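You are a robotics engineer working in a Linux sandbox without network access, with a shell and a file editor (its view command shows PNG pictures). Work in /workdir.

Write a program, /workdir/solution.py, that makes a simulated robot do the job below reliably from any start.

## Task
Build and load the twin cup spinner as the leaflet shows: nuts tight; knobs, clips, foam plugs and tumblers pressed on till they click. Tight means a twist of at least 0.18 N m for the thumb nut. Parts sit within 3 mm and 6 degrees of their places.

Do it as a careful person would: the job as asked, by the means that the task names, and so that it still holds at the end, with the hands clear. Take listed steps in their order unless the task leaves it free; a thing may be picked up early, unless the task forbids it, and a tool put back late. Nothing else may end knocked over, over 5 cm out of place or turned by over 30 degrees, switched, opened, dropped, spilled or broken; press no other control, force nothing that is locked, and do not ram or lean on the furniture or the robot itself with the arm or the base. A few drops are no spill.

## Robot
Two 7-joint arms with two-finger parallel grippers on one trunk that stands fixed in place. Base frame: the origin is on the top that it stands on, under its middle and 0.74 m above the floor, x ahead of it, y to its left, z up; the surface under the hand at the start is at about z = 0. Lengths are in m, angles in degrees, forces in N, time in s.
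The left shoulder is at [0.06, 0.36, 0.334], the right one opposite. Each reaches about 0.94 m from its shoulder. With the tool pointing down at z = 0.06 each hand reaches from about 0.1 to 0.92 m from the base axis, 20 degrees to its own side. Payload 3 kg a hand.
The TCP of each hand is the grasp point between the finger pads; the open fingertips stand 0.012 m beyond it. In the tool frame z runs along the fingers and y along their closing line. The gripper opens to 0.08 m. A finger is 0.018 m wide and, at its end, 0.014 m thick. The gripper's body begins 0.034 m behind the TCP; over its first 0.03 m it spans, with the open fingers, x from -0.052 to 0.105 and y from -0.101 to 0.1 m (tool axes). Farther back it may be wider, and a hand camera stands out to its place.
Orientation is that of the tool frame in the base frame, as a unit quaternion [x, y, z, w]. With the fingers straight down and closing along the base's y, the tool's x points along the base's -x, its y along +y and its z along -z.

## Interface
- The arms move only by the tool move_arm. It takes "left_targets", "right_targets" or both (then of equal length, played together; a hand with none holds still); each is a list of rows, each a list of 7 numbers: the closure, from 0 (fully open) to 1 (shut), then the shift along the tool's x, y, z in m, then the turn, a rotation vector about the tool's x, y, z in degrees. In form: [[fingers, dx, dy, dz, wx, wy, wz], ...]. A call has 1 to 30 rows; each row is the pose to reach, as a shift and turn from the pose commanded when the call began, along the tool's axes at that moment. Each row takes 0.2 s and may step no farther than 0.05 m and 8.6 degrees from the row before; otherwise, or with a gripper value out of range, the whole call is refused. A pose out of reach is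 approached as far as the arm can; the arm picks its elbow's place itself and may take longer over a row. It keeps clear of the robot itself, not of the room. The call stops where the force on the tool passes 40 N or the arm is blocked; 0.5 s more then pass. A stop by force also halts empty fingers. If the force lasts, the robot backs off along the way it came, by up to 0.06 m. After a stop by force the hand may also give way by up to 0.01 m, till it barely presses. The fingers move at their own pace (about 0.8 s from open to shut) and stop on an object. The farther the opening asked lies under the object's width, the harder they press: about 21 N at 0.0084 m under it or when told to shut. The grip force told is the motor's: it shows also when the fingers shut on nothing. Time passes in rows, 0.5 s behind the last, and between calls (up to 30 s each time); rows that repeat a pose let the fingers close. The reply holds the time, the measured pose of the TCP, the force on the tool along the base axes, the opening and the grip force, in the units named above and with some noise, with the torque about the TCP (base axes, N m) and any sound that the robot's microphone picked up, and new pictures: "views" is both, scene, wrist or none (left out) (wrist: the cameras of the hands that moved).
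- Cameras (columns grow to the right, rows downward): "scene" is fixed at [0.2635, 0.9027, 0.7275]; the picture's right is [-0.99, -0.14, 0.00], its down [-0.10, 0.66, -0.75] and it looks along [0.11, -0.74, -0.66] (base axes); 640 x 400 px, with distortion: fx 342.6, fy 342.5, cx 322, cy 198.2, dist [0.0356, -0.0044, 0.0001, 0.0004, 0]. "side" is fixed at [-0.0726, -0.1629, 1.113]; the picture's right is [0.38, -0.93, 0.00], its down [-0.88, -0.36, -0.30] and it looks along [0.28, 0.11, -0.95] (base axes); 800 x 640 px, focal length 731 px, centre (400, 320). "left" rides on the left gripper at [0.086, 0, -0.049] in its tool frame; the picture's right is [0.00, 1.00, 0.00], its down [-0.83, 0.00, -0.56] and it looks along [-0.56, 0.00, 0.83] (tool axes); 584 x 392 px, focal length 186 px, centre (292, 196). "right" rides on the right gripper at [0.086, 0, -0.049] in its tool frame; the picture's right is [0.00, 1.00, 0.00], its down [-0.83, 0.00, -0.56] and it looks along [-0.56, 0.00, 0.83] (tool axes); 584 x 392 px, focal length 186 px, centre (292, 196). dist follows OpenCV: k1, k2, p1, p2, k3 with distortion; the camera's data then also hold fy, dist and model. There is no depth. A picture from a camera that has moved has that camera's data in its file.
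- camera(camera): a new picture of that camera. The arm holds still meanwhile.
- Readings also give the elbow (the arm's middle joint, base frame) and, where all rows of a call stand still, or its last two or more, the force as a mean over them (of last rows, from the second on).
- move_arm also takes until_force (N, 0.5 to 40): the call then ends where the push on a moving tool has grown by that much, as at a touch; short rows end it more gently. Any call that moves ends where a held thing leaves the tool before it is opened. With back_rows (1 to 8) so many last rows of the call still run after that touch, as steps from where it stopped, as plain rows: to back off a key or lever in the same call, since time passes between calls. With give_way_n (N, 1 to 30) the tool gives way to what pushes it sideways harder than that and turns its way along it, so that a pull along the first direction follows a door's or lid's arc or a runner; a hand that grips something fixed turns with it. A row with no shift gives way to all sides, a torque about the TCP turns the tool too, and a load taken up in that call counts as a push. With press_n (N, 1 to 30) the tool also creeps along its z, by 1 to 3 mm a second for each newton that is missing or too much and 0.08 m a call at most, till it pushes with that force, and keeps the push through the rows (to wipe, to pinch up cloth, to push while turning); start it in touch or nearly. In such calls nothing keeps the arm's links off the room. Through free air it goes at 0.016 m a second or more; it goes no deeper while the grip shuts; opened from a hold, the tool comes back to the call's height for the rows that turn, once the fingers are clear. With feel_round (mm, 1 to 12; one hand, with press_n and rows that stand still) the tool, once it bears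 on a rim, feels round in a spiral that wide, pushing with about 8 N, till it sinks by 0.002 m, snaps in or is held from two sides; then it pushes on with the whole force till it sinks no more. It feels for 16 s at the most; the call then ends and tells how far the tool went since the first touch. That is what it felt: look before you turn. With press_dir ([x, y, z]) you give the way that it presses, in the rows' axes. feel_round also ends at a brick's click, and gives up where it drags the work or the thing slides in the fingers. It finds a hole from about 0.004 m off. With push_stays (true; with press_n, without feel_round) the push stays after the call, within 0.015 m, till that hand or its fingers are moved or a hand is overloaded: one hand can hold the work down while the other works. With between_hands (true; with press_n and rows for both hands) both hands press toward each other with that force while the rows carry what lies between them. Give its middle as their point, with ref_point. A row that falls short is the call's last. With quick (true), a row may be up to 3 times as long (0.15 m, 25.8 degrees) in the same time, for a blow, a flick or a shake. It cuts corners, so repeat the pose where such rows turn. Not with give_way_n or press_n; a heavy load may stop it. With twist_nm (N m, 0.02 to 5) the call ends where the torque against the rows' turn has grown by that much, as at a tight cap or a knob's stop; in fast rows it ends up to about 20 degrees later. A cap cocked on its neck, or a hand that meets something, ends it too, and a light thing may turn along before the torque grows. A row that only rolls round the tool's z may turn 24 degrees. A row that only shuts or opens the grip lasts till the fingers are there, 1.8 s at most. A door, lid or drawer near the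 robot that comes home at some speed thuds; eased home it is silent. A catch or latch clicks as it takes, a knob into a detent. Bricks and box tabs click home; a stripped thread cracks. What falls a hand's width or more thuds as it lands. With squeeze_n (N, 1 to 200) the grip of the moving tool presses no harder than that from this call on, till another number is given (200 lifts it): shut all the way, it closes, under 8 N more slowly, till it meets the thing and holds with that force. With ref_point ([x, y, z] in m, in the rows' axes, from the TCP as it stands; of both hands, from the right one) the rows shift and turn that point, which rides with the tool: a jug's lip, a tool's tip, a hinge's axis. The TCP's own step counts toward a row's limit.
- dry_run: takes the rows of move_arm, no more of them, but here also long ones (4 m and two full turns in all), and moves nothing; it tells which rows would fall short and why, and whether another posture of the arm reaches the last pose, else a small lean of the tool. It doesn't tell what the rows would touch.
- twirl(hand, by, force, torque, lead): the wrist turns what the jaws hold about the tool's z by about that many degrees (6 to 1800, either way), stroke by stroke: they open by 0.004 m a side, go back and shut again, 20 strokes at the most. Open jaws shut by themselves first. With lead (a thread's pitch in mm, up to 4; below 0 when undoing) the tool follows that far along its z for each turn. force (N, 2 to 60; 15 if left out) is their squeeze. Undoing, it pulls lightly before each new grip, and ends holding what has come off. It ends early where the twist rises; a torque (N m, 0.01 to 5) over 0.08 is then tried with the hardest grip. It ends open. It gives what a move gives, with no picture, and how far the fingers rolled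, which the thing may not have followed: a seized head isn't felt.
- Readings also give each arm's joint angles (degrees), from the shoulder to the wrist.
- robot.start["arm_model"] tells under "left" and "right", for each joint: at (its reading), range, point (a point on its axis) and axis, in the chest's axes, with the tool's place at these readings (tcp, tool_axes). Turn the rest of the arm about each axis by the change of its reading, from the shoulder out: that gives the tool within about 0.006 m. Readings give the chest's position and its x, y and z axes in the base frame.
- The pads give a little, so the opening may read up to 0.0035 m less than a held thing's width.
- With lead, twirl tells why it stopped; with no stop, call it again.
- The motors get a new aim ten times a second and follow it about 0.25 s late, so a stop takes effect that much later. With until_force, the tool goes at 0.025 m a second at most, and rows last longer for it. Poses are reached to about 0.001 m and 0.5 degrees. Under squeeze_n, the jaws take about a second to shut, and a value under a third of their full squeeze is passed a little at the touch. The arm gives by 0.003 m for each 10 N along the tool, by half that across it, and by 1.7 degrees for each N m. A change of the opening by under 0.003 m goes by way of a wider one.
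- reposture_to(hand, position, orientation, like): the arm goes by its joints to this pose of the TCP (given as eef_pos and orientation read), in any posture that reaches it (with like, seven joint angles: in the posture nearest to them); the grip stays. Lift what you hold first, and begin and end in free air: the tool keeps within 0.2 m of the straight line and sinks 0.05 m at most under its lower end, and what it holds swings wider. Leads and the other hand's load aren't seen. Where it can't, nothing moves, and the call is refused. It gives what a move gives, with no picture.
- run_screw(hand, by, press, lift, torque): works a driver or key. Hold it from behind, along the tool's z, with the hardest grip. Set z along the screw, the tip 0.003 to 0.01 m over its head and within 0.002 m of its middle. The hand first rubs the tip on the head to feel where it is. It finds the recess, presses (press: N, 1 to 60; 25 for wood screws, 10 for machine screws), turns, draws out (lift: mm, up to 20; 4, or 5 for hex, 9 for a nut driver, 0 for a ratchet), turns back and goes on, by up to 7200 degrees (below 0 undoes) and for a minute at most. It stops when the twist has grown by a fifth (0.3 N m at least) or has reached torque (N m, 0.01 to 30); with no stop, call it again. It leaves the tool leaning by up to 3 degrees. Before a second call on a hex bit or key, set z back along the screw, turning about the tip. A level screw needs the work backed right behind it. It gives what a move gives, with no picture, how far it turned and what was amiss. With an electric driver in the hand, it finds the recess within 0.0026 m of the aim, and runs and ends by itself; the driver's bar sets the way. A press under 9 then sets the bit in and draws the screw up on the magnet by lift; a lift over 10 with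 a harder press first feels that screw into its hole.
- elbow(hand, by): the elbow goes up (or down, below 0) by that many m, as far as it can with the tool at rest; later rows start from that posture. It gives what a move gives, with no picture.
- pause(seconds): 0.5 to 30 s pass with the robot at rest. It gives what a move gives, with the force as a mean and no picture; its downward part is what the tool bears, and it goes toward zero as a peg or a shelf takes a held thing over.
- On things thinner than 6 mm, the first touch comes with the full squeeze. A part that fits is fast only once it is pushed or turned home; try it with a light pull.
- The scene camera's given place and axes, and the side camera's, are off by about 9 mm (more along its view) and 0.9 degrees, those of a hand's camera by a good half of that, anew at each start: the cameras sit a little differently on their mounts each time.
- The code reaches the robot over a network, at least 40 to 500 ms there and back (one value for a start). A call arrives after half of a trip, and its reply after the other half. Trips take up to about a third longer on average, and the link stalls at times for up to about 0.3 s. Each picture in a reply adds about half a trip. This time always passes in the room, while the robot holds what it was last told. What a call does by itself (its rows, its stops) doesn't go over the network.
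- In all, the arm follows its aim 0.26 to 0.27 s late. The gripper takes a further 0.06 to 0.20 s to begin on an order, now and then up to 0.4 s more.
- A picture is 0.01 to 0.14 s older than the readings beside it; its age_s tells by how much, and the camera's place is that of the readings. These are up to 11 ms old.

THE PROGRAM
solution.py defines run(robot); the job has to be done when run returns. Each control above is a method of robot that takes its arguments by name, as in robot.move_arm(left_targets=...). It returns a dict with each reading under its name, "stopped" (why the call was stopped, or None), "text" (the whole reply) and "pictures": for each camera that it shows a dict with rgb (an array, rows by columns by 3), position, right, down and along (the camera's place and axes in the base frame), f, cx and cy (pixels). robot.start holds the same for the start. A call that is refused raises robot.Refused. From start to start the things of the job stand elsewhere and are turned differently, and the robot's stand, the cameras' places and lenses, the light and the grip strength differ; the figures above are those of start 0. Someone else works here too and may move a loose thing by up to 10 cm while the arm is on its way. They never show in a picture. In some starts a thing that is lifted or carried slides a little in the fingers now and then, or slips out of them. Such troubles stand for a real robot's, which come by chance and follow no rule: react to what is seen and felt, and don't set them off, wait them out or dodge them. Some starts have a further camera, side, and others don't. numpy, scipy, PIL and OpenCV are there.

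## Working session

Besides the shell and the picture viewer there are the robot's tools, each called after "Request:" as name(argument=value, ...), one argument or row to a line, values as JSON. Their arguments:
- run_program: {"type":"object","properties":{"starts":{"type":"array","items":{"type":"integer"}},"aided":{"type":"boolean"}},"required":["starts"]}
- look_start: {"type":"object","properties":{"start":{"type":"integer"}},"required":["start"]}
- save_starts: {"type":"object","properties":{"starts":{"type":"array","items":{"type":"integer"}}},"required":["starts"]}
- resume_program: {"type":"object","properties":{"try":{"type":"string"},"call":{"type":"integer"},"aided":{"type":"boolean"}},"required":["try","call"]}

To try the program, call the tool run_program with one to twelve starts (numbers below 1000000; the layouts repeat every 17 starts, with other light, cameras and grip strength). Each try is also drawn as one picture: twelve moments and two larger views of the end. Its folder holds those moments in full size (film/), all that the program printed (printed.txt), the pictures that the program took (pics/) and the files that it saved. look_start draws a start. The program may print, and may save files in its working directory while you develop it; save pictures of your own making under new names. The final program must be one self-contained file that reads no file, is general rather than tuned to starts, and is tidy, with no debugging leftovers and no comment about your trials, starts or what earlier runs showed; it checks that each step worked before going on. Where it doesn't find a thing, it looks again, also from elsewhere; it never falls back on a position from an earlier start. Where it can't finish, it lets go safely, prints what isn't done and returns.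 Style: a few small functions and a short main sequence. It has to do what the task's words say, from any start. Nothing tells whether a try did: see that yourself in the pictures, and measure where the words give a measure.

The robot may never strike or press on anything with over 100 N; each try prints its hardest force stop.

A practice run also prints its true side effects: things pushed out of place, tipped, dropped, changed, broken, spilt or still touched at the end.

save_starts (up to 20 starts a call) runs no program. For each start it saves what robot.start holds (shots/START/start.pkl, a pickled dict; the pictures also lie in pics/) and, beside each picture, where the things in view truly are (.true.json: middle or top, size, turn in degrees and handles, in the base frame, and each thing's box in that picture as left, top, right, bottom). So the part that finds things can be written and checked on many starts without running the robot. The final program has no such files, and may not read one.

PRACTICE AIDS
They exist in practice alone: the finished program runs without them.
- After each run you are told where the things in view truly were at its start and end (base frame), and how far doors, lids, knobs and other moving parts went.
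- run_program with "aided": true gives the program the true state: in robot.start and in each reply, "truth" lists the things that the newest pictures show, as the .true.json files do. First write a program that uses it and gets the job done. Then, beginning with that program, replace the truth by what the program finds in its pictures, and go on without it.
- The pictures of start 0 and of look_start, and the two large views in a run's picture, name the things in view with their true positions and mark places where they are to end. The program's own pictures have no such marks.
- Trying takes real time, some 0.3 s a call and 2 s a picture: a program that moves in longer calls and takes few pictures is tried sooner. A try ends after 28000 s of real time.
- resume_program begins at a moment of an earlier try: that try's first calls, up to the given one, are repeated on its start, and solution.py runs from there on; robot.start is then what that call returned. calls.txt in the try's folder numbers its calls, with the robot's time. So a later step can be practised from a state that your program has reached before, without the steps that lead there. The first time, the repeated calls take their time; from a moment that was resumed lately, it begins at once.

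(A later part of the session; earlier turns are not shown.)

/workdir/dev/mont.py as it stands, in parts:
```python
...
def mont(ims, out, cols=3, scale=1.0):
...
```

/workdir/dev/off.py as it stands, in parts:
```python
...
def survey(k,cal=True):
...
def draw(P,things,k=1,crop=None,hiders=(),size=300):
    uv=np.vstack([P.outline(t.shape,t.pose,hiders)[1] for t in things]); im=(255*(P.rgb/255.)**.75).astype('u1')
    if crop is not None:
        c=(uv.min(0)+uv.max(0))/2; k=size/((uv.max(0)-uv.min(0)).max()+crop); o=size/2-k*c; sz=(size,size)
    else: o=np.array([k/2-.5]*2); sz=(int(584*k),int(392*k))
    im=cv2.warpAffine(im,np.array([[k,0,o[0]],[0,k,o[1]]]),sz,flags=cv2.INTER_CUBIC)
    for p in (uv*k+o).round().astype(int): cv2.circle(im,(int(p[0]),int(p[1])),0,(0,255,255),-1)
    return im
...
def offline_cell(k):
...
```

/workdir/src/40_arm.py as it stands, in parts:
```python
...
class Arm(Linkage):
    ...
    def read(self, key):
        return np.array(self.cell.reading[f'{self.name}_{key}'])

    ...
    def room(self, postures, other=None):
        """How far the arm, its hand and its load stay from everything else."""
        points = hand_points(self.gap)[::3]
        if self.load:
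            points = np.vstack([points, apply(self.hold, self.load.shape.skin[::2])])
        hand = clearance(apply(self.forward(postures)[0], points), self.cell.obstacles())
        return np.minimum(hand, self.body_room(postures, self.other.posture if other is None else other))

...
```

```bash
cd /workdir; cat dev/off.py dev/fake.py dev/sv.py dev/survey1.py dev/mont.py; cat /tmp/p1.py; cat /tmp/d1.py; cat /tmp/c6.py; ls runs; ls runs/020_start27 | head; ls v | tail -30
```

```text
"""offline helpers"""
import sys,glob,pickle,time,os
sys.path.insert(0,'/workdir/dev')
for f in sorted(glob.glob('/workdir/src/*.py')): exec(compile(open(f).read(),f,'exec'))
exec(open('/workdir/dev/fake.py').read())
import sv
from mont import mont
np.set_printoptions(precision=2,suppress=True,linewidth=170)
class Stub:
    def __init__(s,name): s.name=name; s.mount=CAMERA
def survey(k,cal=True):
    d=sv.load(k); arms={h:Stub(h) for h in('left','right')}; pics=[]
    for p in d['pics']:
        a=arms[p['hand']]; a.pose=p['tool']; a.gap=p['gap']; P=Picture(a,p); P.tag=p['tag']; pics.append(P)
    if cal and os.path.exists('/workdir/dev/cal.pkl'):
        c=pickle.load(open('/workdir/dev/cal.pkl','rb'))[k]
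        for h in arms: arms[h].mount=c[h]
        d['plate']=c['plate']
    return d,arms,pics
SH={'spinner base plate':PLATE,'support bridge':BRIDGE,'spinner motor':MOTOR,'bearing saddle':SADDLE,'drip tray':TRAY,'pink collar arm':ARMS['pink'],'green collar arm':ARMS['green'],'speed knob':KNOB,'keeper clip':CLIP,'pink foam plug':PLUGS['pink'],'black skinny tumbler':TUMBLERS['black']}
def true_things(truth):
    out=[]
    for t in truth:
        n=t['name']; x,y,z=1000*np.array(t['centre']); yaw=t['yaw']
        if 'collar' in n: yaw+=90 if 'pink' in n else -90
        out.append(Thing(n,SH[n],pose((x,y,27 if 'collar' in n else 0),yaw*Z)))
    return out
def yaw_of(T): return np.degrees(np.arctan2(T[1,0],T[0,0]))
def draw(P,things,k=1,crop=None,hiders=(),size=300):
    uv=np.vstack([P.outline(t.shape,t.pose,hiders)[1] for t in things]); im=(255*(P.rgb/255.)**.75).astype('u1')
    if crop is not None:
        c=(uv.min(0)+uv.max(0))/2; k=size/((uv.max(0)-uv.min(0)).max()+crop); o=size/2-k*c; sz=(size,size)
    else: o=np.array([k/2-.5]*2); sz=(int(584*k),int(392*k))
    im=cv2.warpAffine(im,np.array([[k,0,o[0]],[0,k,o[1]]]),sz,flags=cv2.INTER_CUBIC)
    for p in (uv*k+o).round().astype(int): cv2.circle(im,(int(p[0]),int(p[1])),0,(0,255,255),-1)
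    return im
NAMES=dict(gplug='green plug',pplug='pink plug',btum='black tumbler',wtum='white tumbler',garm='green arm',parm='pink arm')
WALL={17:(-527,732),18:(-529,732),20:(-828,733),23:(-978,686),24:(-528,734),25:(-927,735),28:(-827,734),31:(-880,683),33:(-828,733)}
def offline_cell(k):
    r=Fake(k%17); cell=Cell(r); F=pickle.load(open(f'/workdir/dev/found{k}.pkl','rb'))
    side,back=WALL.get(k,(-1028,733)); cell.plate=Thing('plate',PLATE,F[0][1])
    cell.room=dict(plate=cell.plate,leaflet=Thing('leaflet',LEAFLET_STAND,F[1][1]),back=Thing('wall',Shape(Solid((back+10,2000),2000,(0,2000))),pose()),side=Thing('wall',Shape(Solid(2000,(-2000,side-10),(0,2000))),pose()))
    cell.parts=[Part(NAMES.get(n,n),p) for n,p in F[2:]]
    if k==28: [p for p in cell.parts if p.name=='saddle'][1].pose=pose((570,39,0),-66*Z)
    A=[p for p in cell.parts if 'arm' in p.name]; R=A[0].pose.copy(); R[:3,3]=(A[0].pose[:3,3]+A[1].pose[:3,3])/2*(1,1,0); cell.room['rack']=Thing('rack',RACK,R)
    for a in cell.arms: a.choose_home(); r.put(a.name,a.home)
    cell.reading=r.state
    return cell
def tilt(T): return int(np.degrees(np.arccos(-T[2,2])))*(1 if T[2,0]>0 else -1)
"""kinematic stand-in for the robot, for offline planner tests"""
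import pickle, json
class Fake:
    class Refused(Exception): pass
    def __init__(s, k):
        s.start = pickle.load(open(f'/workdir/shots/{k}/start.pkl', 'rb')); s.state = dict(s.start)
        seen = {}
        for c in ('scene', 'side', 'left', 'right'):
            j = json.load(open(f'/workdir/shots/{k}/pics/000_{c}.true.json')); j = j['things'] if isinstance(j, dict) else j
            for t in j: seen[(t['name'], tuple(t['centre']))] = t
        s.start['truth'] = list(seen.values()); s.L = {h: Linkage(s.start, h) for h in ('left', 'right')}; s.calls = 0
    def put(s, h, q):
        T = s.L[h].forward(q[None])[0][0]; s.state = dict(s.state); s.calls += 1
        s.state['clock'] += .8 + abs(q - s.state[h + '_joint angles']).max() / 42
        s.state.update({h + '_joint angles': q.tolist(), h + '_eef_pos': (T[:3, 3] / 1e3).tolist(), h + '_orientation': Rotation.from_matrix(T[:3, :3]).as_quat().tolist()})
        return s.state
    def reposture_to(s, hand, position, orientation, like): return s.put(hand, np.array(like))
    def camera(s, camera): return dict(pictures=s.start['pictures'])
import pickle,glob,cv2,numpy as np
def load(k):
    d=pickle.load(open(glob.glob(f'/workdir/runs/0[12][90]_start{k}/survey.pkl')[0],'rb'))
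    for p in d['pics']+list(d['fixed'].values()): p['rgb']=cv2.imdecode(p['png'],1)
    return d

import pickle
def view_tools(eye, target):
    sight = unit(np.array(target, float) - eye); x = unit(np.cross(sight, Y + 0.01))
    camera = axes_pose(eye, x, sight)
    return [camera @ pose(turn=a * Z) @ inv(pose(CAMERA[:3, 3], -22 * Y)) for a in range(0, 360, 20)]
def snap(arm, tag):
    p = arm.cell.robot.camera(camera=arm.name)['pictures'][arm.name]
    arm.cell.pictures.append(dict({k: v for k, v in p.items() if k != 'rgb'}, png=cv2.imencode('.png', p['rgb'])[1], hand=arm.name, tool=arm.pose, gap=arm.gap, tag=tag, q={a.name: a.posture for a in arm.cell.arms}))
def rest(arm):
    goal = np.array([0, -25, 0, 115, 0, 85, arm.posture[6] * 0])
    arm.travel(goal.astype(float))
def run(robot):
    cell = Cell(robot); left, right = cell.arms
    t = [t for t in robot.start['truth'] if 'plate' in t['name']][0]; px, py = 1000 * np.array(t['centre'][:2])
    cell.room = dict(clutter=Thing('c', Shape(Solid((100, 900), (-1500, 1500), (0, 135))), pose()),
                     leaflet=Thing('l', Shape(Solid((px + 200, 900), (py - 300, py + 300), (0, 270))), pose()),
                     back=Thing('b', Shape(Solid((px + 340, 2000), 2000, (0, 2000))), pose()),
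                     side=Thing('s', Shape(Solid(2000, (-2000, min(py - 570, -520)), (0, 2000))), pose()))
    plan = {left: [((px - 20, py + 370, 330), (px, py + 370, 0)), ((px + 100, py + 450, 270), (px + 80, py + 360, 0)), ((px - 100, py + 480, 270), (px - 60, py + 380, 0)), ((px + 20, py + 200, 260), (px, py + 330, 0)),
                   ((px - 30, py + 60, 260), (px, py, 0)), ((px - 90, py + 200, 240), (px, py + 50, 0)), ((px + 50, py - 100, 240), (px, py, 0))],
            right: [((px - 20, py - 330, 340), (px, py - 380, 0)), ((px + 90, py - 400, 290), (px + 60, py - 370, 0)), ((px - 90, py - 400, 290), (px - 50, py - 380, 0)), ((px + 20, py - 200, 270), (px, py - 330, 0)),
                    ((px - 30, py - 60, 260), (px, py, 0)), ((px - 60, py - 200, 240), (px, py - 50, 0)), ((px + 50, py + 120, 240), (px, py, 0))]}
    for arm in (left, right):
        snap(arm, 'start')
    for arm in (right, left):
        try: rest(arm.other)
        except Trouble as e: print('rest', e)
        for k, (eye, target) in enumerate(plan[arm]):
            try:
                cost, q, tool = arm.best_posture(view_tools(np.array(eye), target))
                if q is None: print(arm.name, k, 'unreachable'); continue
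                arm.travel(q, tool); snap(arm, k)
            except Trouble as e: print(arm.name, k, e)
    pickle.dump(dict(pics=cell.pictures, truth=robot.start['truth'], fixed={k: dict(v, rgb=None, png=cv2.imencode('.png', v['rgb'])[1]) for k, v in robot.start['pictures'].items()}), open('survey.pkl', 'wb'))
    print('clock', cell.reading['clock'])
import sys, pickle, numpy as np
from PIL import Image
def mont(ims, out, cols=3, scale=1.0):
    ims=[Image.fromarray(i) if isinstance(i,np.ndarray) else i for i in ims]
    w=int(max(i.width for i in ims)*scale); h=int(max(i.height for i in ims)*scale)
    rows=(len(ims)+cols-1)//cols
    M=Image.new('RGB',(w*min(cols,len(ims)),h*rows))
    for k,i in enumerate(ims):
        M.paste(i.resize((int(i.width*scale),int(i.height*scale)),Image.LANCZOS) if scale!=1 else i,((k%cols)*w,(k//cols)*h))
    M.save(out)
exec(open('/workdir/dev/off.py').read())
for k in eval(sys.argv[1]):
    cell=offline_cell(k); t0=time.time(); out=[]
    for name,place in leaflet_steps():
        goal=cell.plate.pose@place; loose=[p for p in cell.parts if p.name==name and not p.fitted]; entry=cell.plate.pose[:3,:3]@KINDS[name].entry; m=None
        for sweep in ((75,60,45,30) if name=='nut' else (0,)):
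            for p in loose:
                m=plan_move(cell,p,goal,entry,sweep)
                if m: break
            if m: break
        if m:
            out.append('%s %s%d %d/%d%s'%(name.split()[-1][:3],m.arm.name[0],m.cost,tilt(m.pick.path[0]),tilt(m.place.path[0]),' s%d'%sweep if sweep else '')); p=m.part
        else:
            p=loose[0]; h=usable_grasps(p); a=pick_paths(cell,p,h); b=place_paths(cell,p,h,goal,entry,sweep)
            out.append('%s NONE(%d:%s;%d:%s)'%(name,np.isfinite(a[1]).sum(),[len(arm_ways(x,*a)) for x in cell.arms],np.isfinite(b[1]).sum(),[len(arm_ways(x,*b)) for x in cell.arms]))
        p.pose=goal; p.fitted=True
    print(k,' | '.join(out),round(time.time()-t0),flush=True)
exec(open('/workdir/dev/off.py').read())
KINDS=[('motor',MOTOR,2,'left',0,360),('bridge',BRIDGE,1,'left',0,180),('nut',NUT,3,'left',0,0),('clip',CLIP,2,'left',0,180),('knob',KNOB,2,'left',0,0),('saddle',SADDLE,2,'left',0,180),
 ('gplug',PLUGS['green'],1,'right',0,0),('pplug',PLUGS['pink'],1,'right',0,0),('btum',TUMBLERS['black'],1,'right',0,0),('tray',TRAY,2,'right',0,180),('garm',ARMS['green'],1,'right',27,360),('parm',ARMS['pink'],1,'right',27,360),('wtum',TUMBLERS['white'],1,'right',0,0)]
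res={}
for k in eval(sys.argv[1]):
    d,arms,pics=survey(k); T=true_things(d['truth']); px,py=d['plate'][:2,3]; known=[Thing('plate',PLATE,d['plate'])]; t0=time.time(); out=[]
    f=search(LEAFLET,Overhead([p for p in pics if p.tag in (4,5,6)],(px,py-300),(px+350,py+300),5),known,1,(pose(turn=-4*Z)@LEAN,LEAN,pose(turn=4*Z)@LEAN),0,0)
    out.append('leaf %s %.1f %.2f'%((f[0].pose[:2,3]-(px,py)).round(),yaw_of(f[0].pose),f[0].score) if f else 'NO LEAF'); known+=[Thing("st",LEAFLET_STAND,g.pose) for g in f]
    V={h:Overhead([p for p in pics if p.arm.name==h and p.tag in (0,1,2,3)],(60,py+a),(730,py+b)) for h,a,b in (('left',100,680),('right',-680,-100))}
    for n,sh,c,h,z,span in KINDS:
        t1=time.time(); f=search(sh,V[h],known,c+1,(pose(z*Z),),span,0); tr=[t for t in T if t.shape is sh]
        err=max([min([abs(sh.distance(apply(inv(t.pose)@g.pose,sh.skin))).max() for g in f[:c]]+[99]) for t in tr]+[0])
        out.append(n+' '+'/'.join('%.0f'%(100*g.score) for g in f)+(' ERR%.0f'%err if err>2.5 else '')+(' FEW' if len(f)<c else '')); known+=f[:c]
        for g in f[:c]: g.name=n
    print(k,'; '.join(out),round(time.time()-t0)); res[k]=[(g.name,g.pose) for g in known]
    pickle.dump(res[k],open(f'/workdir/dev/found{k}.pkl','wb'))
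exec(open('/workdir/dev/off.py').read())
def line_score(pics,P0,D,T):
    # P0 (n,3) points on lines, D direction; returns mean response
    tot=np.zeros(len(P0)); cnt=tot.copy()
    pts=(P0[:,None]+T[:,None]*D).reshape(-1,3)
    for p in pics:
        ok=p.shows(pts)&(norm(pts-p.camera[:3,3],axis=1)<650); px=p.project(pts); t=unit(p.project(pts+D)-px)
        r=-(p.sample(p.grain,px)*(t[:,0]-1j*t[:,1])**2).real
        tot+=(r*ok).reshape(len(P0),-1).sum(1); cnt+=ok.reshape(len(P0),-1).sum(1)
    return tot/(cnt+20)
for k in range(17,34):
    d,arms,pics=survey(k); px,py=d['plate'][:2,3]; T=true_things(d['truth']); out=[]
    for name,rng in (('side',np.arange(py-800,py-450,2.)),('back',np.arange(px+200,1000,2.))):
        best=[]
        for a in (-2,-1,0,1,2):
            R=pose(turn=a*Z)[:3,:3]
            if name=='side': s=line_score(pics,np.c_[0*rng+300,rng,0*rng],R@X,np.arange(-350,380,15.))
            else: s=line_score(pics,np.c_[rng,0*rng+py,0*rng],R@Y,np.r_[-550:-230:15.,230:700:15.])
            best.append((s.max(),a,s))
        _,a,s=max(best,key=lambda b:b[0]); pk=[(int(rng[i]),round(float(s[i]),2)) for i in range(1,len(s)-1) if s[i]>=s[i-1] and s[i]>s[i+1] and s[i]>.12]
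        out.append((a,pk))
    print(k,int(px),int(py),'min y',int(min(t.pose[1,3] for t in T)),out)
002_start5
003_start0
004_start3
005_start3
006_start3
007_start3
008_start3
009_start3
010_start3
011_start3
012_start3
013_start3
014_start3
015_start3
016_start3
017_start20
017_start3
017_start37
018_start3
019_start17
019_start18
019_start19
019_start20
019_start21
019_start22
019_start23
019_start24
019_start25
020_start26
020_start27
020_start28
020_start29
020_start30
020_start31
020_start32
020_start33
calls.txt
film
film.png
pics
printed.txt
solution.py
survey.pkl
a.png
above.png
b.png
c.png
d.png
f.png
g.png
leaf.png
rest.png
scene0.png
scene1.png
scene2.png
side0.png
side1.png
side2.png
```

View /workdir/start0/pics/000_side.png

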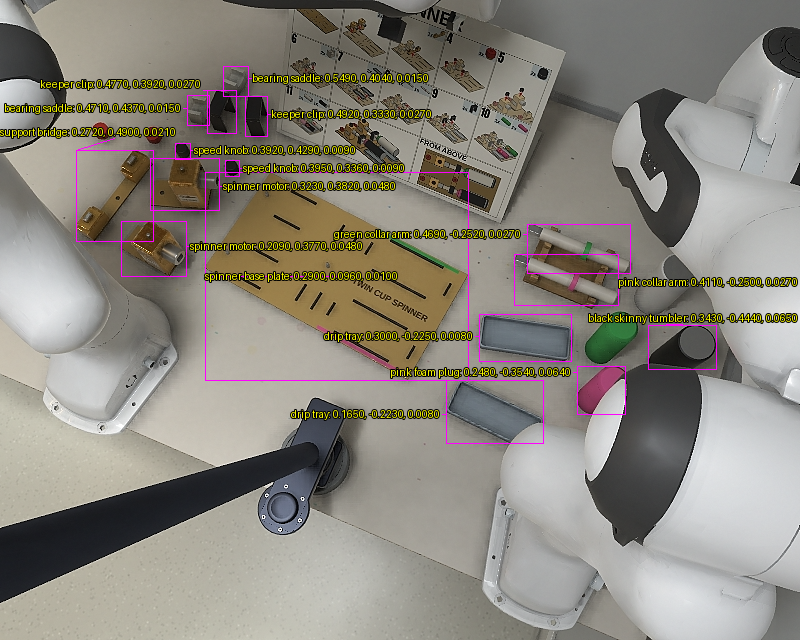

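View /workdir/v/leaf.png

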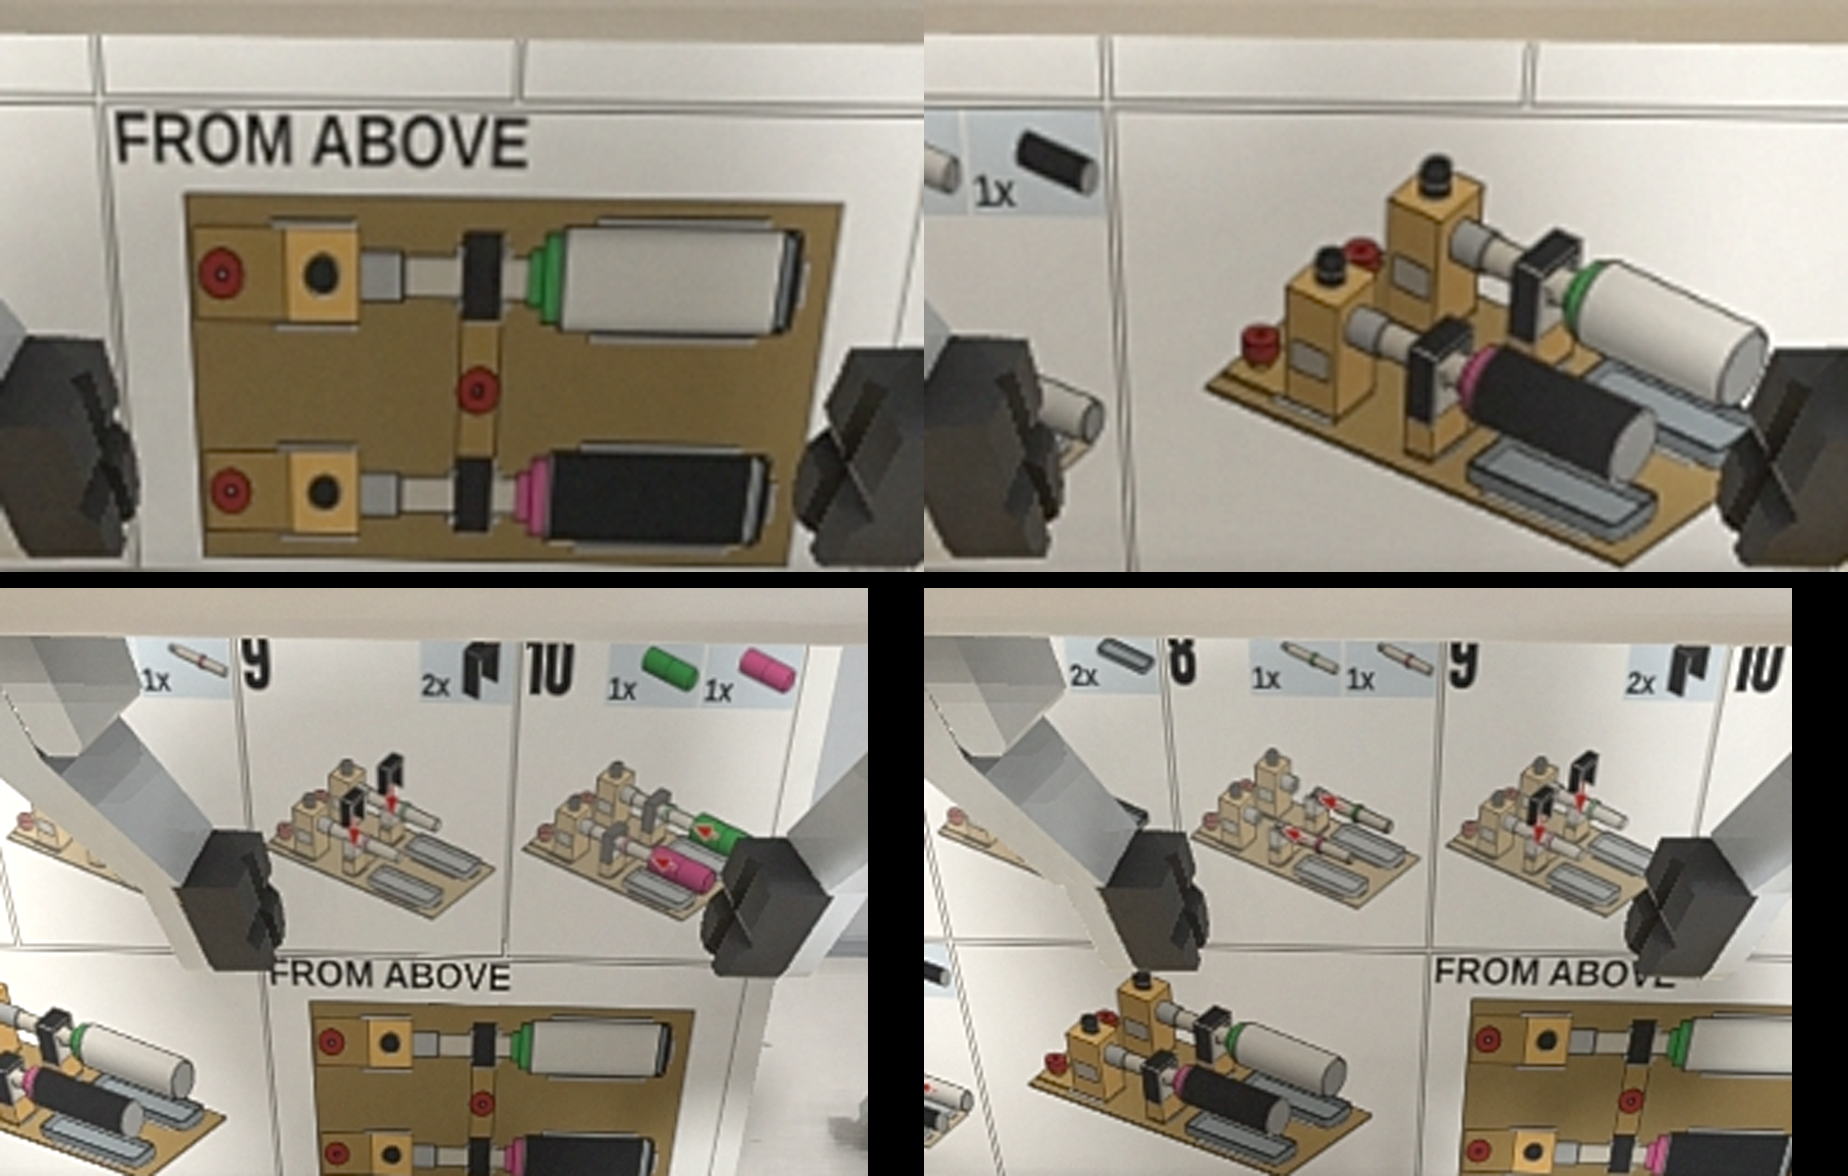

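```bash
cd /workdir; cat dev/base1.py dev/base2.py; sed -n 1,200p runs/016_start3/solution.py | tail -70; tail -30 runs/016_start3/printed.txt
```

```text
import numpy as np, pickle, time
from scipy.spatial.transform import Rotation as Rot
SH = {'left': np.array([.06, .36]), 'right': np.array([.06, -.36])}
def Rz(a): return Rot.from_euler('z', a, degrees=True).as_matrix()
def down(yaw=0.0, pitch=0.0, roll=0.0):
    return Rz(yaw) @ np.diag([-1., 1, -1]) @ Rot.from_euler('YX', [pitch, roll], degrees=True).as_matrix()
def wrap(a, mid=0): return (a - mid + 180) % 360 - 180 + mid
def split(R):
    y = R[:, 1]; yaw = np.degrees(np.arctan2(-y[0], y[1])); return yaw, Rot.from_matrix(down(yaw).T @ R).as_rotvec()
CAM = np.array([0.086, 0, -0.049])
def look_pose(target, dist, yaw, pitch, ang=22.0, roll=0.0):
    R = down(yaw, pitch, roll)
    ray = np.array([-np.sin(np.radians(ang)), 0, np.cos(np.radians(ang))])
    return np.array(target) - R @ (CAM + dist * ray), R
def truth(r, name): return [t for t in r['truth'] if name in t['name']]
class Bot:
    def __init__(s, robot):
        s.r = robot; s.last = robot.start; s.shots = []
        s.grip = {h: 0. if s.last[h + '_grasp_force'] < 3 else 1. for h in SH}
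    def pose(s, h):
        return np.array(s.last[h + '_eef_pos']), Rot.from_quat(s.last[h + '_orientation']).as_matrix()
    def call(s, h, rows, **kw):
        s.last = s.r.move_arm(**{h + '_targets': [[float(x) for x in r] for r in rows]}, **kw)
        return s.last
    def path(s, h, poses, hold=0, **kw):
        while poses:
            p0, R0 = s.pose(h); now, poses = poses[:20], poses[20:]
            rows = [[s.grip[h], *(R0.T @ (p - p0)), *Rot.from_matrix(R0.T @ R).as_rotvec(degrees=True)] for p, R in now]
            s.call(h, rows + [rows[-1]] * (0 if poses else hold), **kw)
            if s.last['stopped']:
                if 'until_force' not in kw: print('stopped', h, s.last['stopped'])
                break
        return s.last
    def go(s, h, p=None, R=None, grip=None, step=0.04, turn=7.0, polar=False, **kw):
        p0, R0 = s.pose(h); p = p0 if p is None else np.array(p, float); R = R0 if R is None else R
        if grip is not None: s.grip[h] = grip
        mid = -45 if h == 'left' else 45
        def enc(p, R):
            d = p[:2] - SH[h]; f = np.degrees(np.arctan2(d[1], d[0])); yaw, t = split(R)
            return np.r_[p, np.hypot(*d), f, f + wrap(yaw - f, mid), t]
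        a, b = enc(p0, R0), enc(p, R)
        def dec(v):
            q = np.r_[SH[h] + v[3] * Rz(v[4])[:2, 0], v[2]] if polar else v[:3]
            return q, down(v[5]) @ Rot.from_rotvec(v[6:]).as_matrix()
        L = np.linalg.norm(p - p0) * (1.3 if polar else 1); A = np.hypot(b[5] - a[5], np.degrees(np.linalg.norm(b[6:] - a[6:])))
        n = int(max(1, np.ceil(L / step), np.ceil(A / turn)))
        return s.path(h, [dec(a + (b - a) * k / n) for k in range(1, n + 1)], **kw)
    def exact(s, h, p, R, **kw):
        s.go(h, p, R, **kw); s.go(h, p, R)
        return s.pose(h)[0] - p
    def rel(s, h, d, step=0.04, hold=0, **kw):
        p0, R0 = s.pose(h); d = R0.T @ np.array(d, float); n = int(max(1, np.ceil(np.linalg.norm(d) / step)))
        rows = [[s.grip[h], *(d * k / n), 0, 0, 0] for k in range(1, n + 1)]
        return s.call(h, rows + [rows[-1]] * hold, **kw)
    def jaws(s, h, g, **kw):
        s.grip[h] = g; return s.call(h, [[g, 0, 0, 0, 0, 0, 0]], **kw)
    def shot(s, h, tag=''):
        pic = s.r.camera(camera=h)['pictures'][h]
        s.shots.append(dict(pic, tag=tag, hand=h, poses={k: s.pose(k) for k in SH}, gaps={k: s.last[k + '_finger_gap'] for k in SH}))
        return pic
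    def say(s, h, tag=''):
        L = s.last; extra = [l for l in L['text'].split('\n') if not l.startswith(('left', 'right', 'chest', 'clock', 'pictures'))]
        print(tag, L['clock'], np.round(np.array(L[h + '_eef_pos']) * 1e3, 1), 'F', L[h + '_force'], 'T', L[h + '_torque'], 'gap', L[h + '_finger_gap'], L[h + '_grasp_force'], *extra)
    def save(s, name='shots.pkl'):
        pickle.dump(s.shots, open(name, 'wb'))

def P2(x, y, a): return np.array([x, y, 0.]) / 1e3, Rz(a), a
def at(F, x, y, z): return F[0] + F[1] @ np.array([x, y, z]) / 1e3
PL = P2(371.2, -202.8, -98.1)
def G(w): return float(np.clip(1 - w / 80., 0, 1))
def settle(b, h, p, R, axis=(0, 0, -1), tol=0.0004, n=8):
    axis = np.array(axis, float); b.go(h, p, R); s = 1
    for k in range(n):
        q, Q = b.pose(h); e = p - q; e -= axis * (e @ axis); a = np.degrees(Rot.from_matrix(Q.T @ R).magnitude())
        if np.linalg.norm(e) < tol and a < 0.5: break
        d = (p - q) @ axis
        b.go(h, q + e + axis * (0.0014 if d > 0 else -0.0014), R)
    print('   settle', k, (e * 1e3).round(2), round(a, 2))
def press(b, h, f, n=10, tag='press', **kw):
    b.call(h, [[b.grip[h], 0, 0, 0, 0, 0, 0]] * n, press_n=f, **kw); b.say(h, tag)
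def move(b, h, p, R, z=0.2):
    q, Q = b.pose(h)
    if q[2] < z - .01: b.go(h, [q[0], q[1], z], Q)
    b.go(h, [p[0], p[1], z], R, polar=True)
def pick(b, h, p, R, open_w, z=0.2, up=0.03, **kw):
    b.grip[h] = G(open_w); move(b, h, p, R, z); b.go(h, p + [0, 0, up], R); b.go(h, p, R); settle(b, h, p, R)
    b.jaws(h, 1., **kw); b.say(h, 'grip'); return b.pose(h)
def rel_pose(F, tcp):
    return F[1].T @ (tcp[0] - F[0]), F[1].T @ tcp[1]
def tell(b, *names):
    r = b.r.camera(camera='scene')
    for t in r.get('truth', []):
        if any(n in t['name'] for n in names): print('   ', t['name'], t['centre'], t['yaw'], t['tilt'], t['foot_top_z'])
def push(b, h, f, d=(0, 0, -1), n=10, tag='push', **kw):
    b.call(h, [[b.grip[h], 0, 0, 0, 0, 0, 0]] * n, press_n=f, press_dir=[float(x) for x in b.pose(h)[1].T @ np.array(d, float)], **kw); b.say(h, tag)
def pick(b, h, p, R, open_w, z=0.2, up=0.03, **kw):
    b.grip[h] = G(open_w); move(b, h, p, R, z); b.go(h, p + [0, 0, up], R); b.go(h, p + [0, 0, .008], R); settle(b, h, p, R)
    b.jaws(h, 1., **kw); b.say(h, 'grip'); return b.pose(h)
def carry(b, h, M, tcp, T, over, z=0.2):
    d, Q = rel_pose(M, tcp); p, R = T[0] + T[1] @ d, T[1] @ Q
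    move(b, h, p, R, z); b.say(h, 'carry'); b.go(h, p + [0, 0, over + .008], R); settle(b, h, p + [0, 0, over], R); print('goal', p * 1e3); return p, R
def spin(b, h, c, a, grip=None, dz=0., step=8., hold=0, **kw):
    """turn the hand by a degrees about the vertical through c"""
    p0, R0 = b.pose(h); n = int(np.ceil(abs(a) / step))
    if grip is not None: b.grip[h] = grip
    return b.path(h, [(c + Rz(a * k / n) @ (p0 - c) + [0, 0, dz * k / n], Rz(a * k / n) @ R0) for k in range(1, n + 1)], hold=hold, **kw)
def settle(b, h, p, R, axis=(0, 0, -1), tol=0.0004, n=8):
    axis = np.array(axis, float); b.go(h, p, R); log = []
    for k in range(n):
        q, Q = b.pose(h); e = p - q; log.append((e * 1e3).round(1).tolist()); e -= axis * (e @ axis); a = np.degrees(Rot.from_matrix(Q.T @ R).magnitude())
        if np.linalg.norm(e) < tol and a < 0.5: break
        d = (p - q) @ axis
        b.go(h, q + e + axis * (0.0014 if d > 0 else -0.0014), R)
    print('   settle', log, round(a, 2))
def stroke(b, h, p, Ra, ang, **kw):
    """open, go to (p, Ra), shut, turn by -ang about the vertical through p"""
    p0, R0 = b.pose(h); rows = [[G(34), 0, 0, 0, 0, 0, 0]]
    def row(g, q, R): return [g, *(R0.T @ (q - p0)), *Rot.from_matrix(R0.T @ R).as_rotvec(degrees=True)]
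    w = Rot.from_matrix(R0.T @ Ra).as_rotvec(); n = int(np.ceil(np.degrees(np.linalg.norm(w)) / 8.2 + .01))
    rows += [row(G(34), p0 + (p - p0) * k / n, R0 @ Rot.from_rotvec(w * k / n).as_matrix()) for k in range(1, n + 1)]
    rows += [row(1, p, Ra)]; n = int(np.ceil(ang / 8.2))
    rows += [row(1, p, Rz(-ang * k / n) @ Ra) for k in range(1, n + 1)]
    b.grip[h] = 1.; b.call(h, rows + [rows[-1]] * 2, **kw)
def move(b, h, p, R, z=0.2):
    q, Q = b.pose(h)
    if q[2] < z - .01: b.go(h, [q[0], q[1], z], Q)
    b.go(h, [p[0], p[1], z], R, polar=True)
def pick(b, h, p, R, open_w, z=0.2, up=0.03, **kw):
    b.grip[h] = G(open_w); move(b, h, p, R, z); b.go(h, p + [0, 0, up], R); b.go(h, p, R); settle(b, h, p, R)
    b.jaws(h, 1., **kw); b.say(h, 'grip'); return b.pose(h)
def rel_pose(F, tcp):
    return F[1].T @ (tcp[0] - F[0]), F[1].T @ tcp[1]
def tell(b, *names):
    r = b.r.camera(camera='scene')
    for t in r.get('truth', []):
        if any(n in t['name'] for n in names): print('   ', t['name'], t['centre'], t['yaw'], t['tilt'], t['foot_top_z'])
def push(b, h, f, d=(0, 0, -1), n=10, tag='push', **kw):
    b.call(h, [[b.grip[h], 0, 0, 0, 0, 0, 0]] * n, press_n=f, press_dir=[float(x) for x in b.pose(h)[1].T @ np.array(d, float)], **kw); b.say(h, tag)
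def pick(b, h, p, R, open_w, z=0.2, up=0.03, **kw):
    b.grip[h] = G(open_w); move(b, h, p, R, z); b.go(h, p + [0, 0, up], R); b.go(h, p + [0, 0, .008], R); settle(b, h, p, R)
    b.jaws(h, 1., **kw); b.say(h, 'grip'); return b.pose(h)
def carry(b, h, M, tcp, T, over, z=0.2):
    d, Q = rel_pose(M, tcp); p, R = T[0] + T[1] @ d, T[1] @ Q
    move(b, h, p, R, z); b.say(h, 'carry'); b.go(h, p + [0, 0, over + .008], R); settle(b, h, p + [0, 0, over], R); print('goal', p * 1e3); return p, R
def spin(b, h, c, a, grip=None, dz=0., step=8., hold=0, **kw):
    """turn the hand by a degrees about the vertical through c"""
    p0, R0 = b.pose(h); n = int(np.ceil(abs(a) / step))
    if grip is not None: b.grip[h] = grip
    return b.path(h, [(c + Rz(a * k / n) @ (p0 - c) + [0, 0, dz * k / n], Rz(a * k / n) @ R0) for k in range(1, n + 1)], hold=hold, **kw)
def settle(b, h, p, R, axis=(0, 0, -1), tol=0.0004, n=8):
    axis = np.array(axis, float); b.go(h, p, R); log = []
    for k in range(n):
        q, Q = b.pose(h); e = p - q; log.append((e * 1e3).round(1).tolist()); e -= axis * (e @ axis); a = np.degrees(Rot.from_matrix(Q.T @ R).magnitude())
        if np.linalg.norm(e) < tol and a < 0.5: break
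        d = (p - q) @ axis
        b.go(h, q + e + axis * (0.0014 if d > 0 else -0.0014), R)
    print('   settle', log, round(a, 2))
def stroke(b, h, p, Ra, ang, **kw):
    """open, go to (p, Ra), shut, turn by -ang about the vertical through p"""
    p0, R0 = b.pose(h); rows = [[G(34), 0, 0, 0, 0, 0, 0]]
    def row(g, q, R): return [g, *(R0.T @ (q - p0)), *Rot.from_matrix(R0.T @ R).as_rotvec(degrees=True)]
    w = Rot.from_matrix(R0.T @ Ra).as_rotvec(); n = int(np.ceil(np.degrees(np.linalg.norm(w)) / 8.2 + .01))
    rows += [row(G(34), p0 + (p - p0) * k / n, R0 @ Rot.from_rotvec(w * k / n).as_matrix()) for k in range(1, n + 1)]
    rows += [row(1, p, Ra)]; n = int(np.ceil(ang / 8.2))
    rows += [row(1, p, Rz(-ang * k / n) @ Ra) for k in range(1, n + 1)]
    b.grip[h] = 1.; b.call(h, rows + [rows[-1]] * 2, **kw)

def run(robot):
    b = Bot(robot); PL = P2(372.0, -203.8, -98.1)
    h = 'right'
    M = P2(355.5, -533.2, -93.6); tcp = b.pose(h)
    b.rel(h, [0, 0, .16]); b.go(h, [.37, -.42, .2], down(0))
    carry(b, h, M, tcp, (at(PL, 100, -60, 7), Rz(81.9)), .008); b.shot(h, 'tray')
    for f in (3, 8): push(b, h, f, n=8)
    b.jaws(h, G(70)); b.say(h, 'open'); b.rel(h, [0, 0, .1]); b.shot(h, 'tray'); tell(b, 'tray')
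    M = P2(477.7, -553.2, -110.5)
    b.go(h, [.4, -.42, .2], down(0))
    tcp = pick(b, h, at(M, 0, 0, 29), down(M[2], 0), 36, z=.2, up=0.04); b.shot(h, 'arm')
    b.jaws(h, G(36)); b.rel(h, [0, 0, .04])
    tcp = pick(b, h, at(M, 29, 0, 31), down(M[2], 25), 36, z=.08, up=0.02); b.shot(h, 'arm')
    p, R = carry(b, h, M, tcp, (at(PL, 1 + 26, -60, 68.5 - 27), PL[1]), .02); b.shot(h, 'arm')
    settle(b, h, p, R); b.say(h, 'low'); b.shot(h, 'arm')
    for f in (3, 6, 10): push(b, h, f, -PL[1][:, 0], n=12)
    b.shot(h, 'arm'); b.jaws(h, G(40)); b.say(h, 'open'); b.rel(h, [0, 0, .06]); b.shot(h, 'arm'); tell(b, 'collar', 'plate')
    move(b, h, [0.3, -0.5], down(0), 0.25)
    h = 'left'
    M = P2(474.5, 92, -83.5)
    tcp = pick(b, h, at(M, 0, 0, 45), down(M[2], 22), 60, up=0.04); b.shot(h, "clip")
    carry(b, h, M, tcp, (at(PL, -15, -60, 35), PL[1]), .055); b.shot(h, 'clip')
    push(b, h, 2, n=25)
    for f in (5, 8, 12, 16, 20): push(b, h, f, n=8)
    b.shot(h, 'clip'); b.jaws(h, G(60)); b.say(h, 'open'); b.rel(h, [0, 0, .05]); b.shot(h, 'clip'); tell(b, 'clip')
    b.save()
   settle [[0.6, -0.5, -0.7], [0.6, 0.1, -0.2], [0.3, -0.7, 0.9], [0.5, -0.8, -0.6], [0.7, 0.0, 1.3], [0.2, 0.0, 0.4]] 0.34
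grip 575.9 [ 477.5 -553.3   28.5] F [0.2, -1.0, -0.2] T [-0.02, -0.03, 0.01] gap 0.0205 29.7
   settle [[-0.1, -0.4, 0.0]] 0.31
grip 583.4 [ 467.3 -580.4   32.5] F [0.6, -0.6, 2.7] T [0.0, -0.03, -0.01] gap 0.029 30.5
carry 588.5 [ 326.8 -263.   203. ] F [-0.7, 0.0, -0.9] T [-0.01, 0.01, 0.02] gap 0.0288 30.0
   settle [[-22.6, 12.3, -109.0], [-22.6, 12.3, -108.9], [-22.6, 12.3, -108.9], [-22.6, 12.3, -108.9], [-22.6, 12.3, -108.9], [-22.6, 12.3, -108.9], [-22.6, 12.3, -108.9], [-22.6, 12.3, -109.0]] 1.26
goal [ 304.47765648 -250.87529822   74.        ]
   settle [[-22.6, 12.3, -129.0], [-22.6, 12.3, -128.9], [-22.6, 12.3, -128.9], [-22.6, 12.3, -128.9], [-22.6, 12.3, -128.9], [-22.6, 12.3, -129.0], [-22.6, 12.3, -128.9], [-22.6, 12.3, -128.9]] 1.26
low 603.4 [ 327.1 -263.2  202.9] F [0.6, -0.5, -1.7] T [0.05, -0.04, 0.0] gap 0.0288 29.7
push 606.4 [ 328.6 -253.   203.6] F [-0.2, 0.5, -0.7] T [0.03, 0.01, -0.02] gap 0.0288 29.8
push 609.4 [ 331.6 -233.3  203.2] F [0.4, -0.2, 0.4] T [0.02, 0.04, 0.0] gap 0.0288 30.3
push 612.4 [ 335.5 -199.   202.9] F [0.2, -0.3, -1.9] T [-0.01, 0.02, -0.01] gap 0.0288 30.3
open 613.6 [ 335.6 -199.   202.9] F [0.8, -0.2, -0.4] T [0.0, 0.01, 0.0] gap 0.0396 0.1 heard: thud
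    spinner base plate [0.372, -0.204, 0.01] -98.0 0 [0.0, 0.02]
    pink collar arm [0.385, -0.203, 0.022] 167.0 90 [0.001, 0.043]
    green collar arm [0.532, -0.573, 0.027] -21.0 90 [0.011, 0.043]
   settle [[-0.1, -0.1, -1.1]] 0.3
grip 626.0 [474.2  92.   46.2] F [-0.5, -0.7, -0.3] T [0.0, 0.02, 0.01] gap 0.0456 29.6
carry 630.2 [ 315.9 -183.   200.5] F [0.7, -0.2, -0.1] T [0.02, 0.02, 0.01] gap 0.0456 30.2
   settle [[-0.6, 0.6, -0.9], [-0.8, 0.4, 0.1], [0.3, 0.6, -0.2], [-0.2, -1.0, 1.1], [0.0, 0.4, -0.3]] 0.5
goal [ 314.42178626 -180.41995041   81.2       ]
push 640.8 [ 314.3 -180.3  117.4] F [-0.4, 0.9, -0.2] T [0.01, -0.02, -0.03] gap 0.0456 29.5
push 642.9 [ 313.8 -180.9  102.4] F [-0.6, -1.3, -0.2] T [0.03, 0.01, -0.01] gap 0.0456 30.1
push 645.1 [ 314.5 -181.1   81.5] F [-0.1, 4.2, 9.1] T [0.21, 0.14, 0.0] gap 0.0456 29.9 heard: snap
push 647.3 [ 314.6 -181.2   81.5] F [-1.1, 5.9, 13.1] T [0.2, 0.16, -0.01] gap 0.0456 30.6
push 649.4 [ 314.6 -181.5   81.5] F [-0.5, 6.7, 14.8] T [0.24, 0.16, 0.0] gap 0.0456 30.1
push 651.6 [ 314.7 -181.6   81.4] F [-2.3, 5.6, 20.4] T [0.22, 0.16, 0.0] gap 0.0456 30.4
open 653.1 [ 314.4 -181.6   81.4] F [-0.6, -0.1, -0.2] T [0.01, -0.04, -0.02] gap 0.0607 0.1
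    keeper clip [0.478, 0.044, 0.027] -84.0 0 [0.0, 0.053]
    keeper clip [0.315, -0.181, 0.062] -98.0 0 [0.035, 0.088]
```

```bash
cd /workdir; ls runs/016_start3/pics runs/016_start3; cat > /tmp/r1.py <<'EOF'
exec(open('/workdir/dev/off.py').read())
ims=[]
for k in (20,22,27,31):
    d,arms,pics=survey(k); cell=offline_cell(k); R=cell.room['rack']
    for p in pics:
        if p.arm.name=='right' and p.tag in (0,1,2,3): ims.append(draw(p,[R],crop=25,size=330))
mont(ims,'/workdir/v/a.png',4)
EOF
OMP_NUM_THREADS=1 python /tmp/r1.py
```

```text
runs/016_start3:
calls.txt
film
film.png
pics
printed.txt
shots.pkl
solution.py

runs/016_start3/pics:
379_right.json
379_right.png
394_right.json
394_right.png
399_right.json
399_right.png
400_scene.json
400_scene.png
412_right.json
412_right.png
421_right.json
421_right.png
435_right.json
435_right.png
445_right.json
445_right.png
449_right.json
449_right.png
452_right.json
452_right.png
453_scene.json
453_scene.png
460_left.json
460_left.png
469_left.json
469_left.png
477_left.json
477_left.png
480_left.json
480_left.png
481_scene.json
481_scene.png
```

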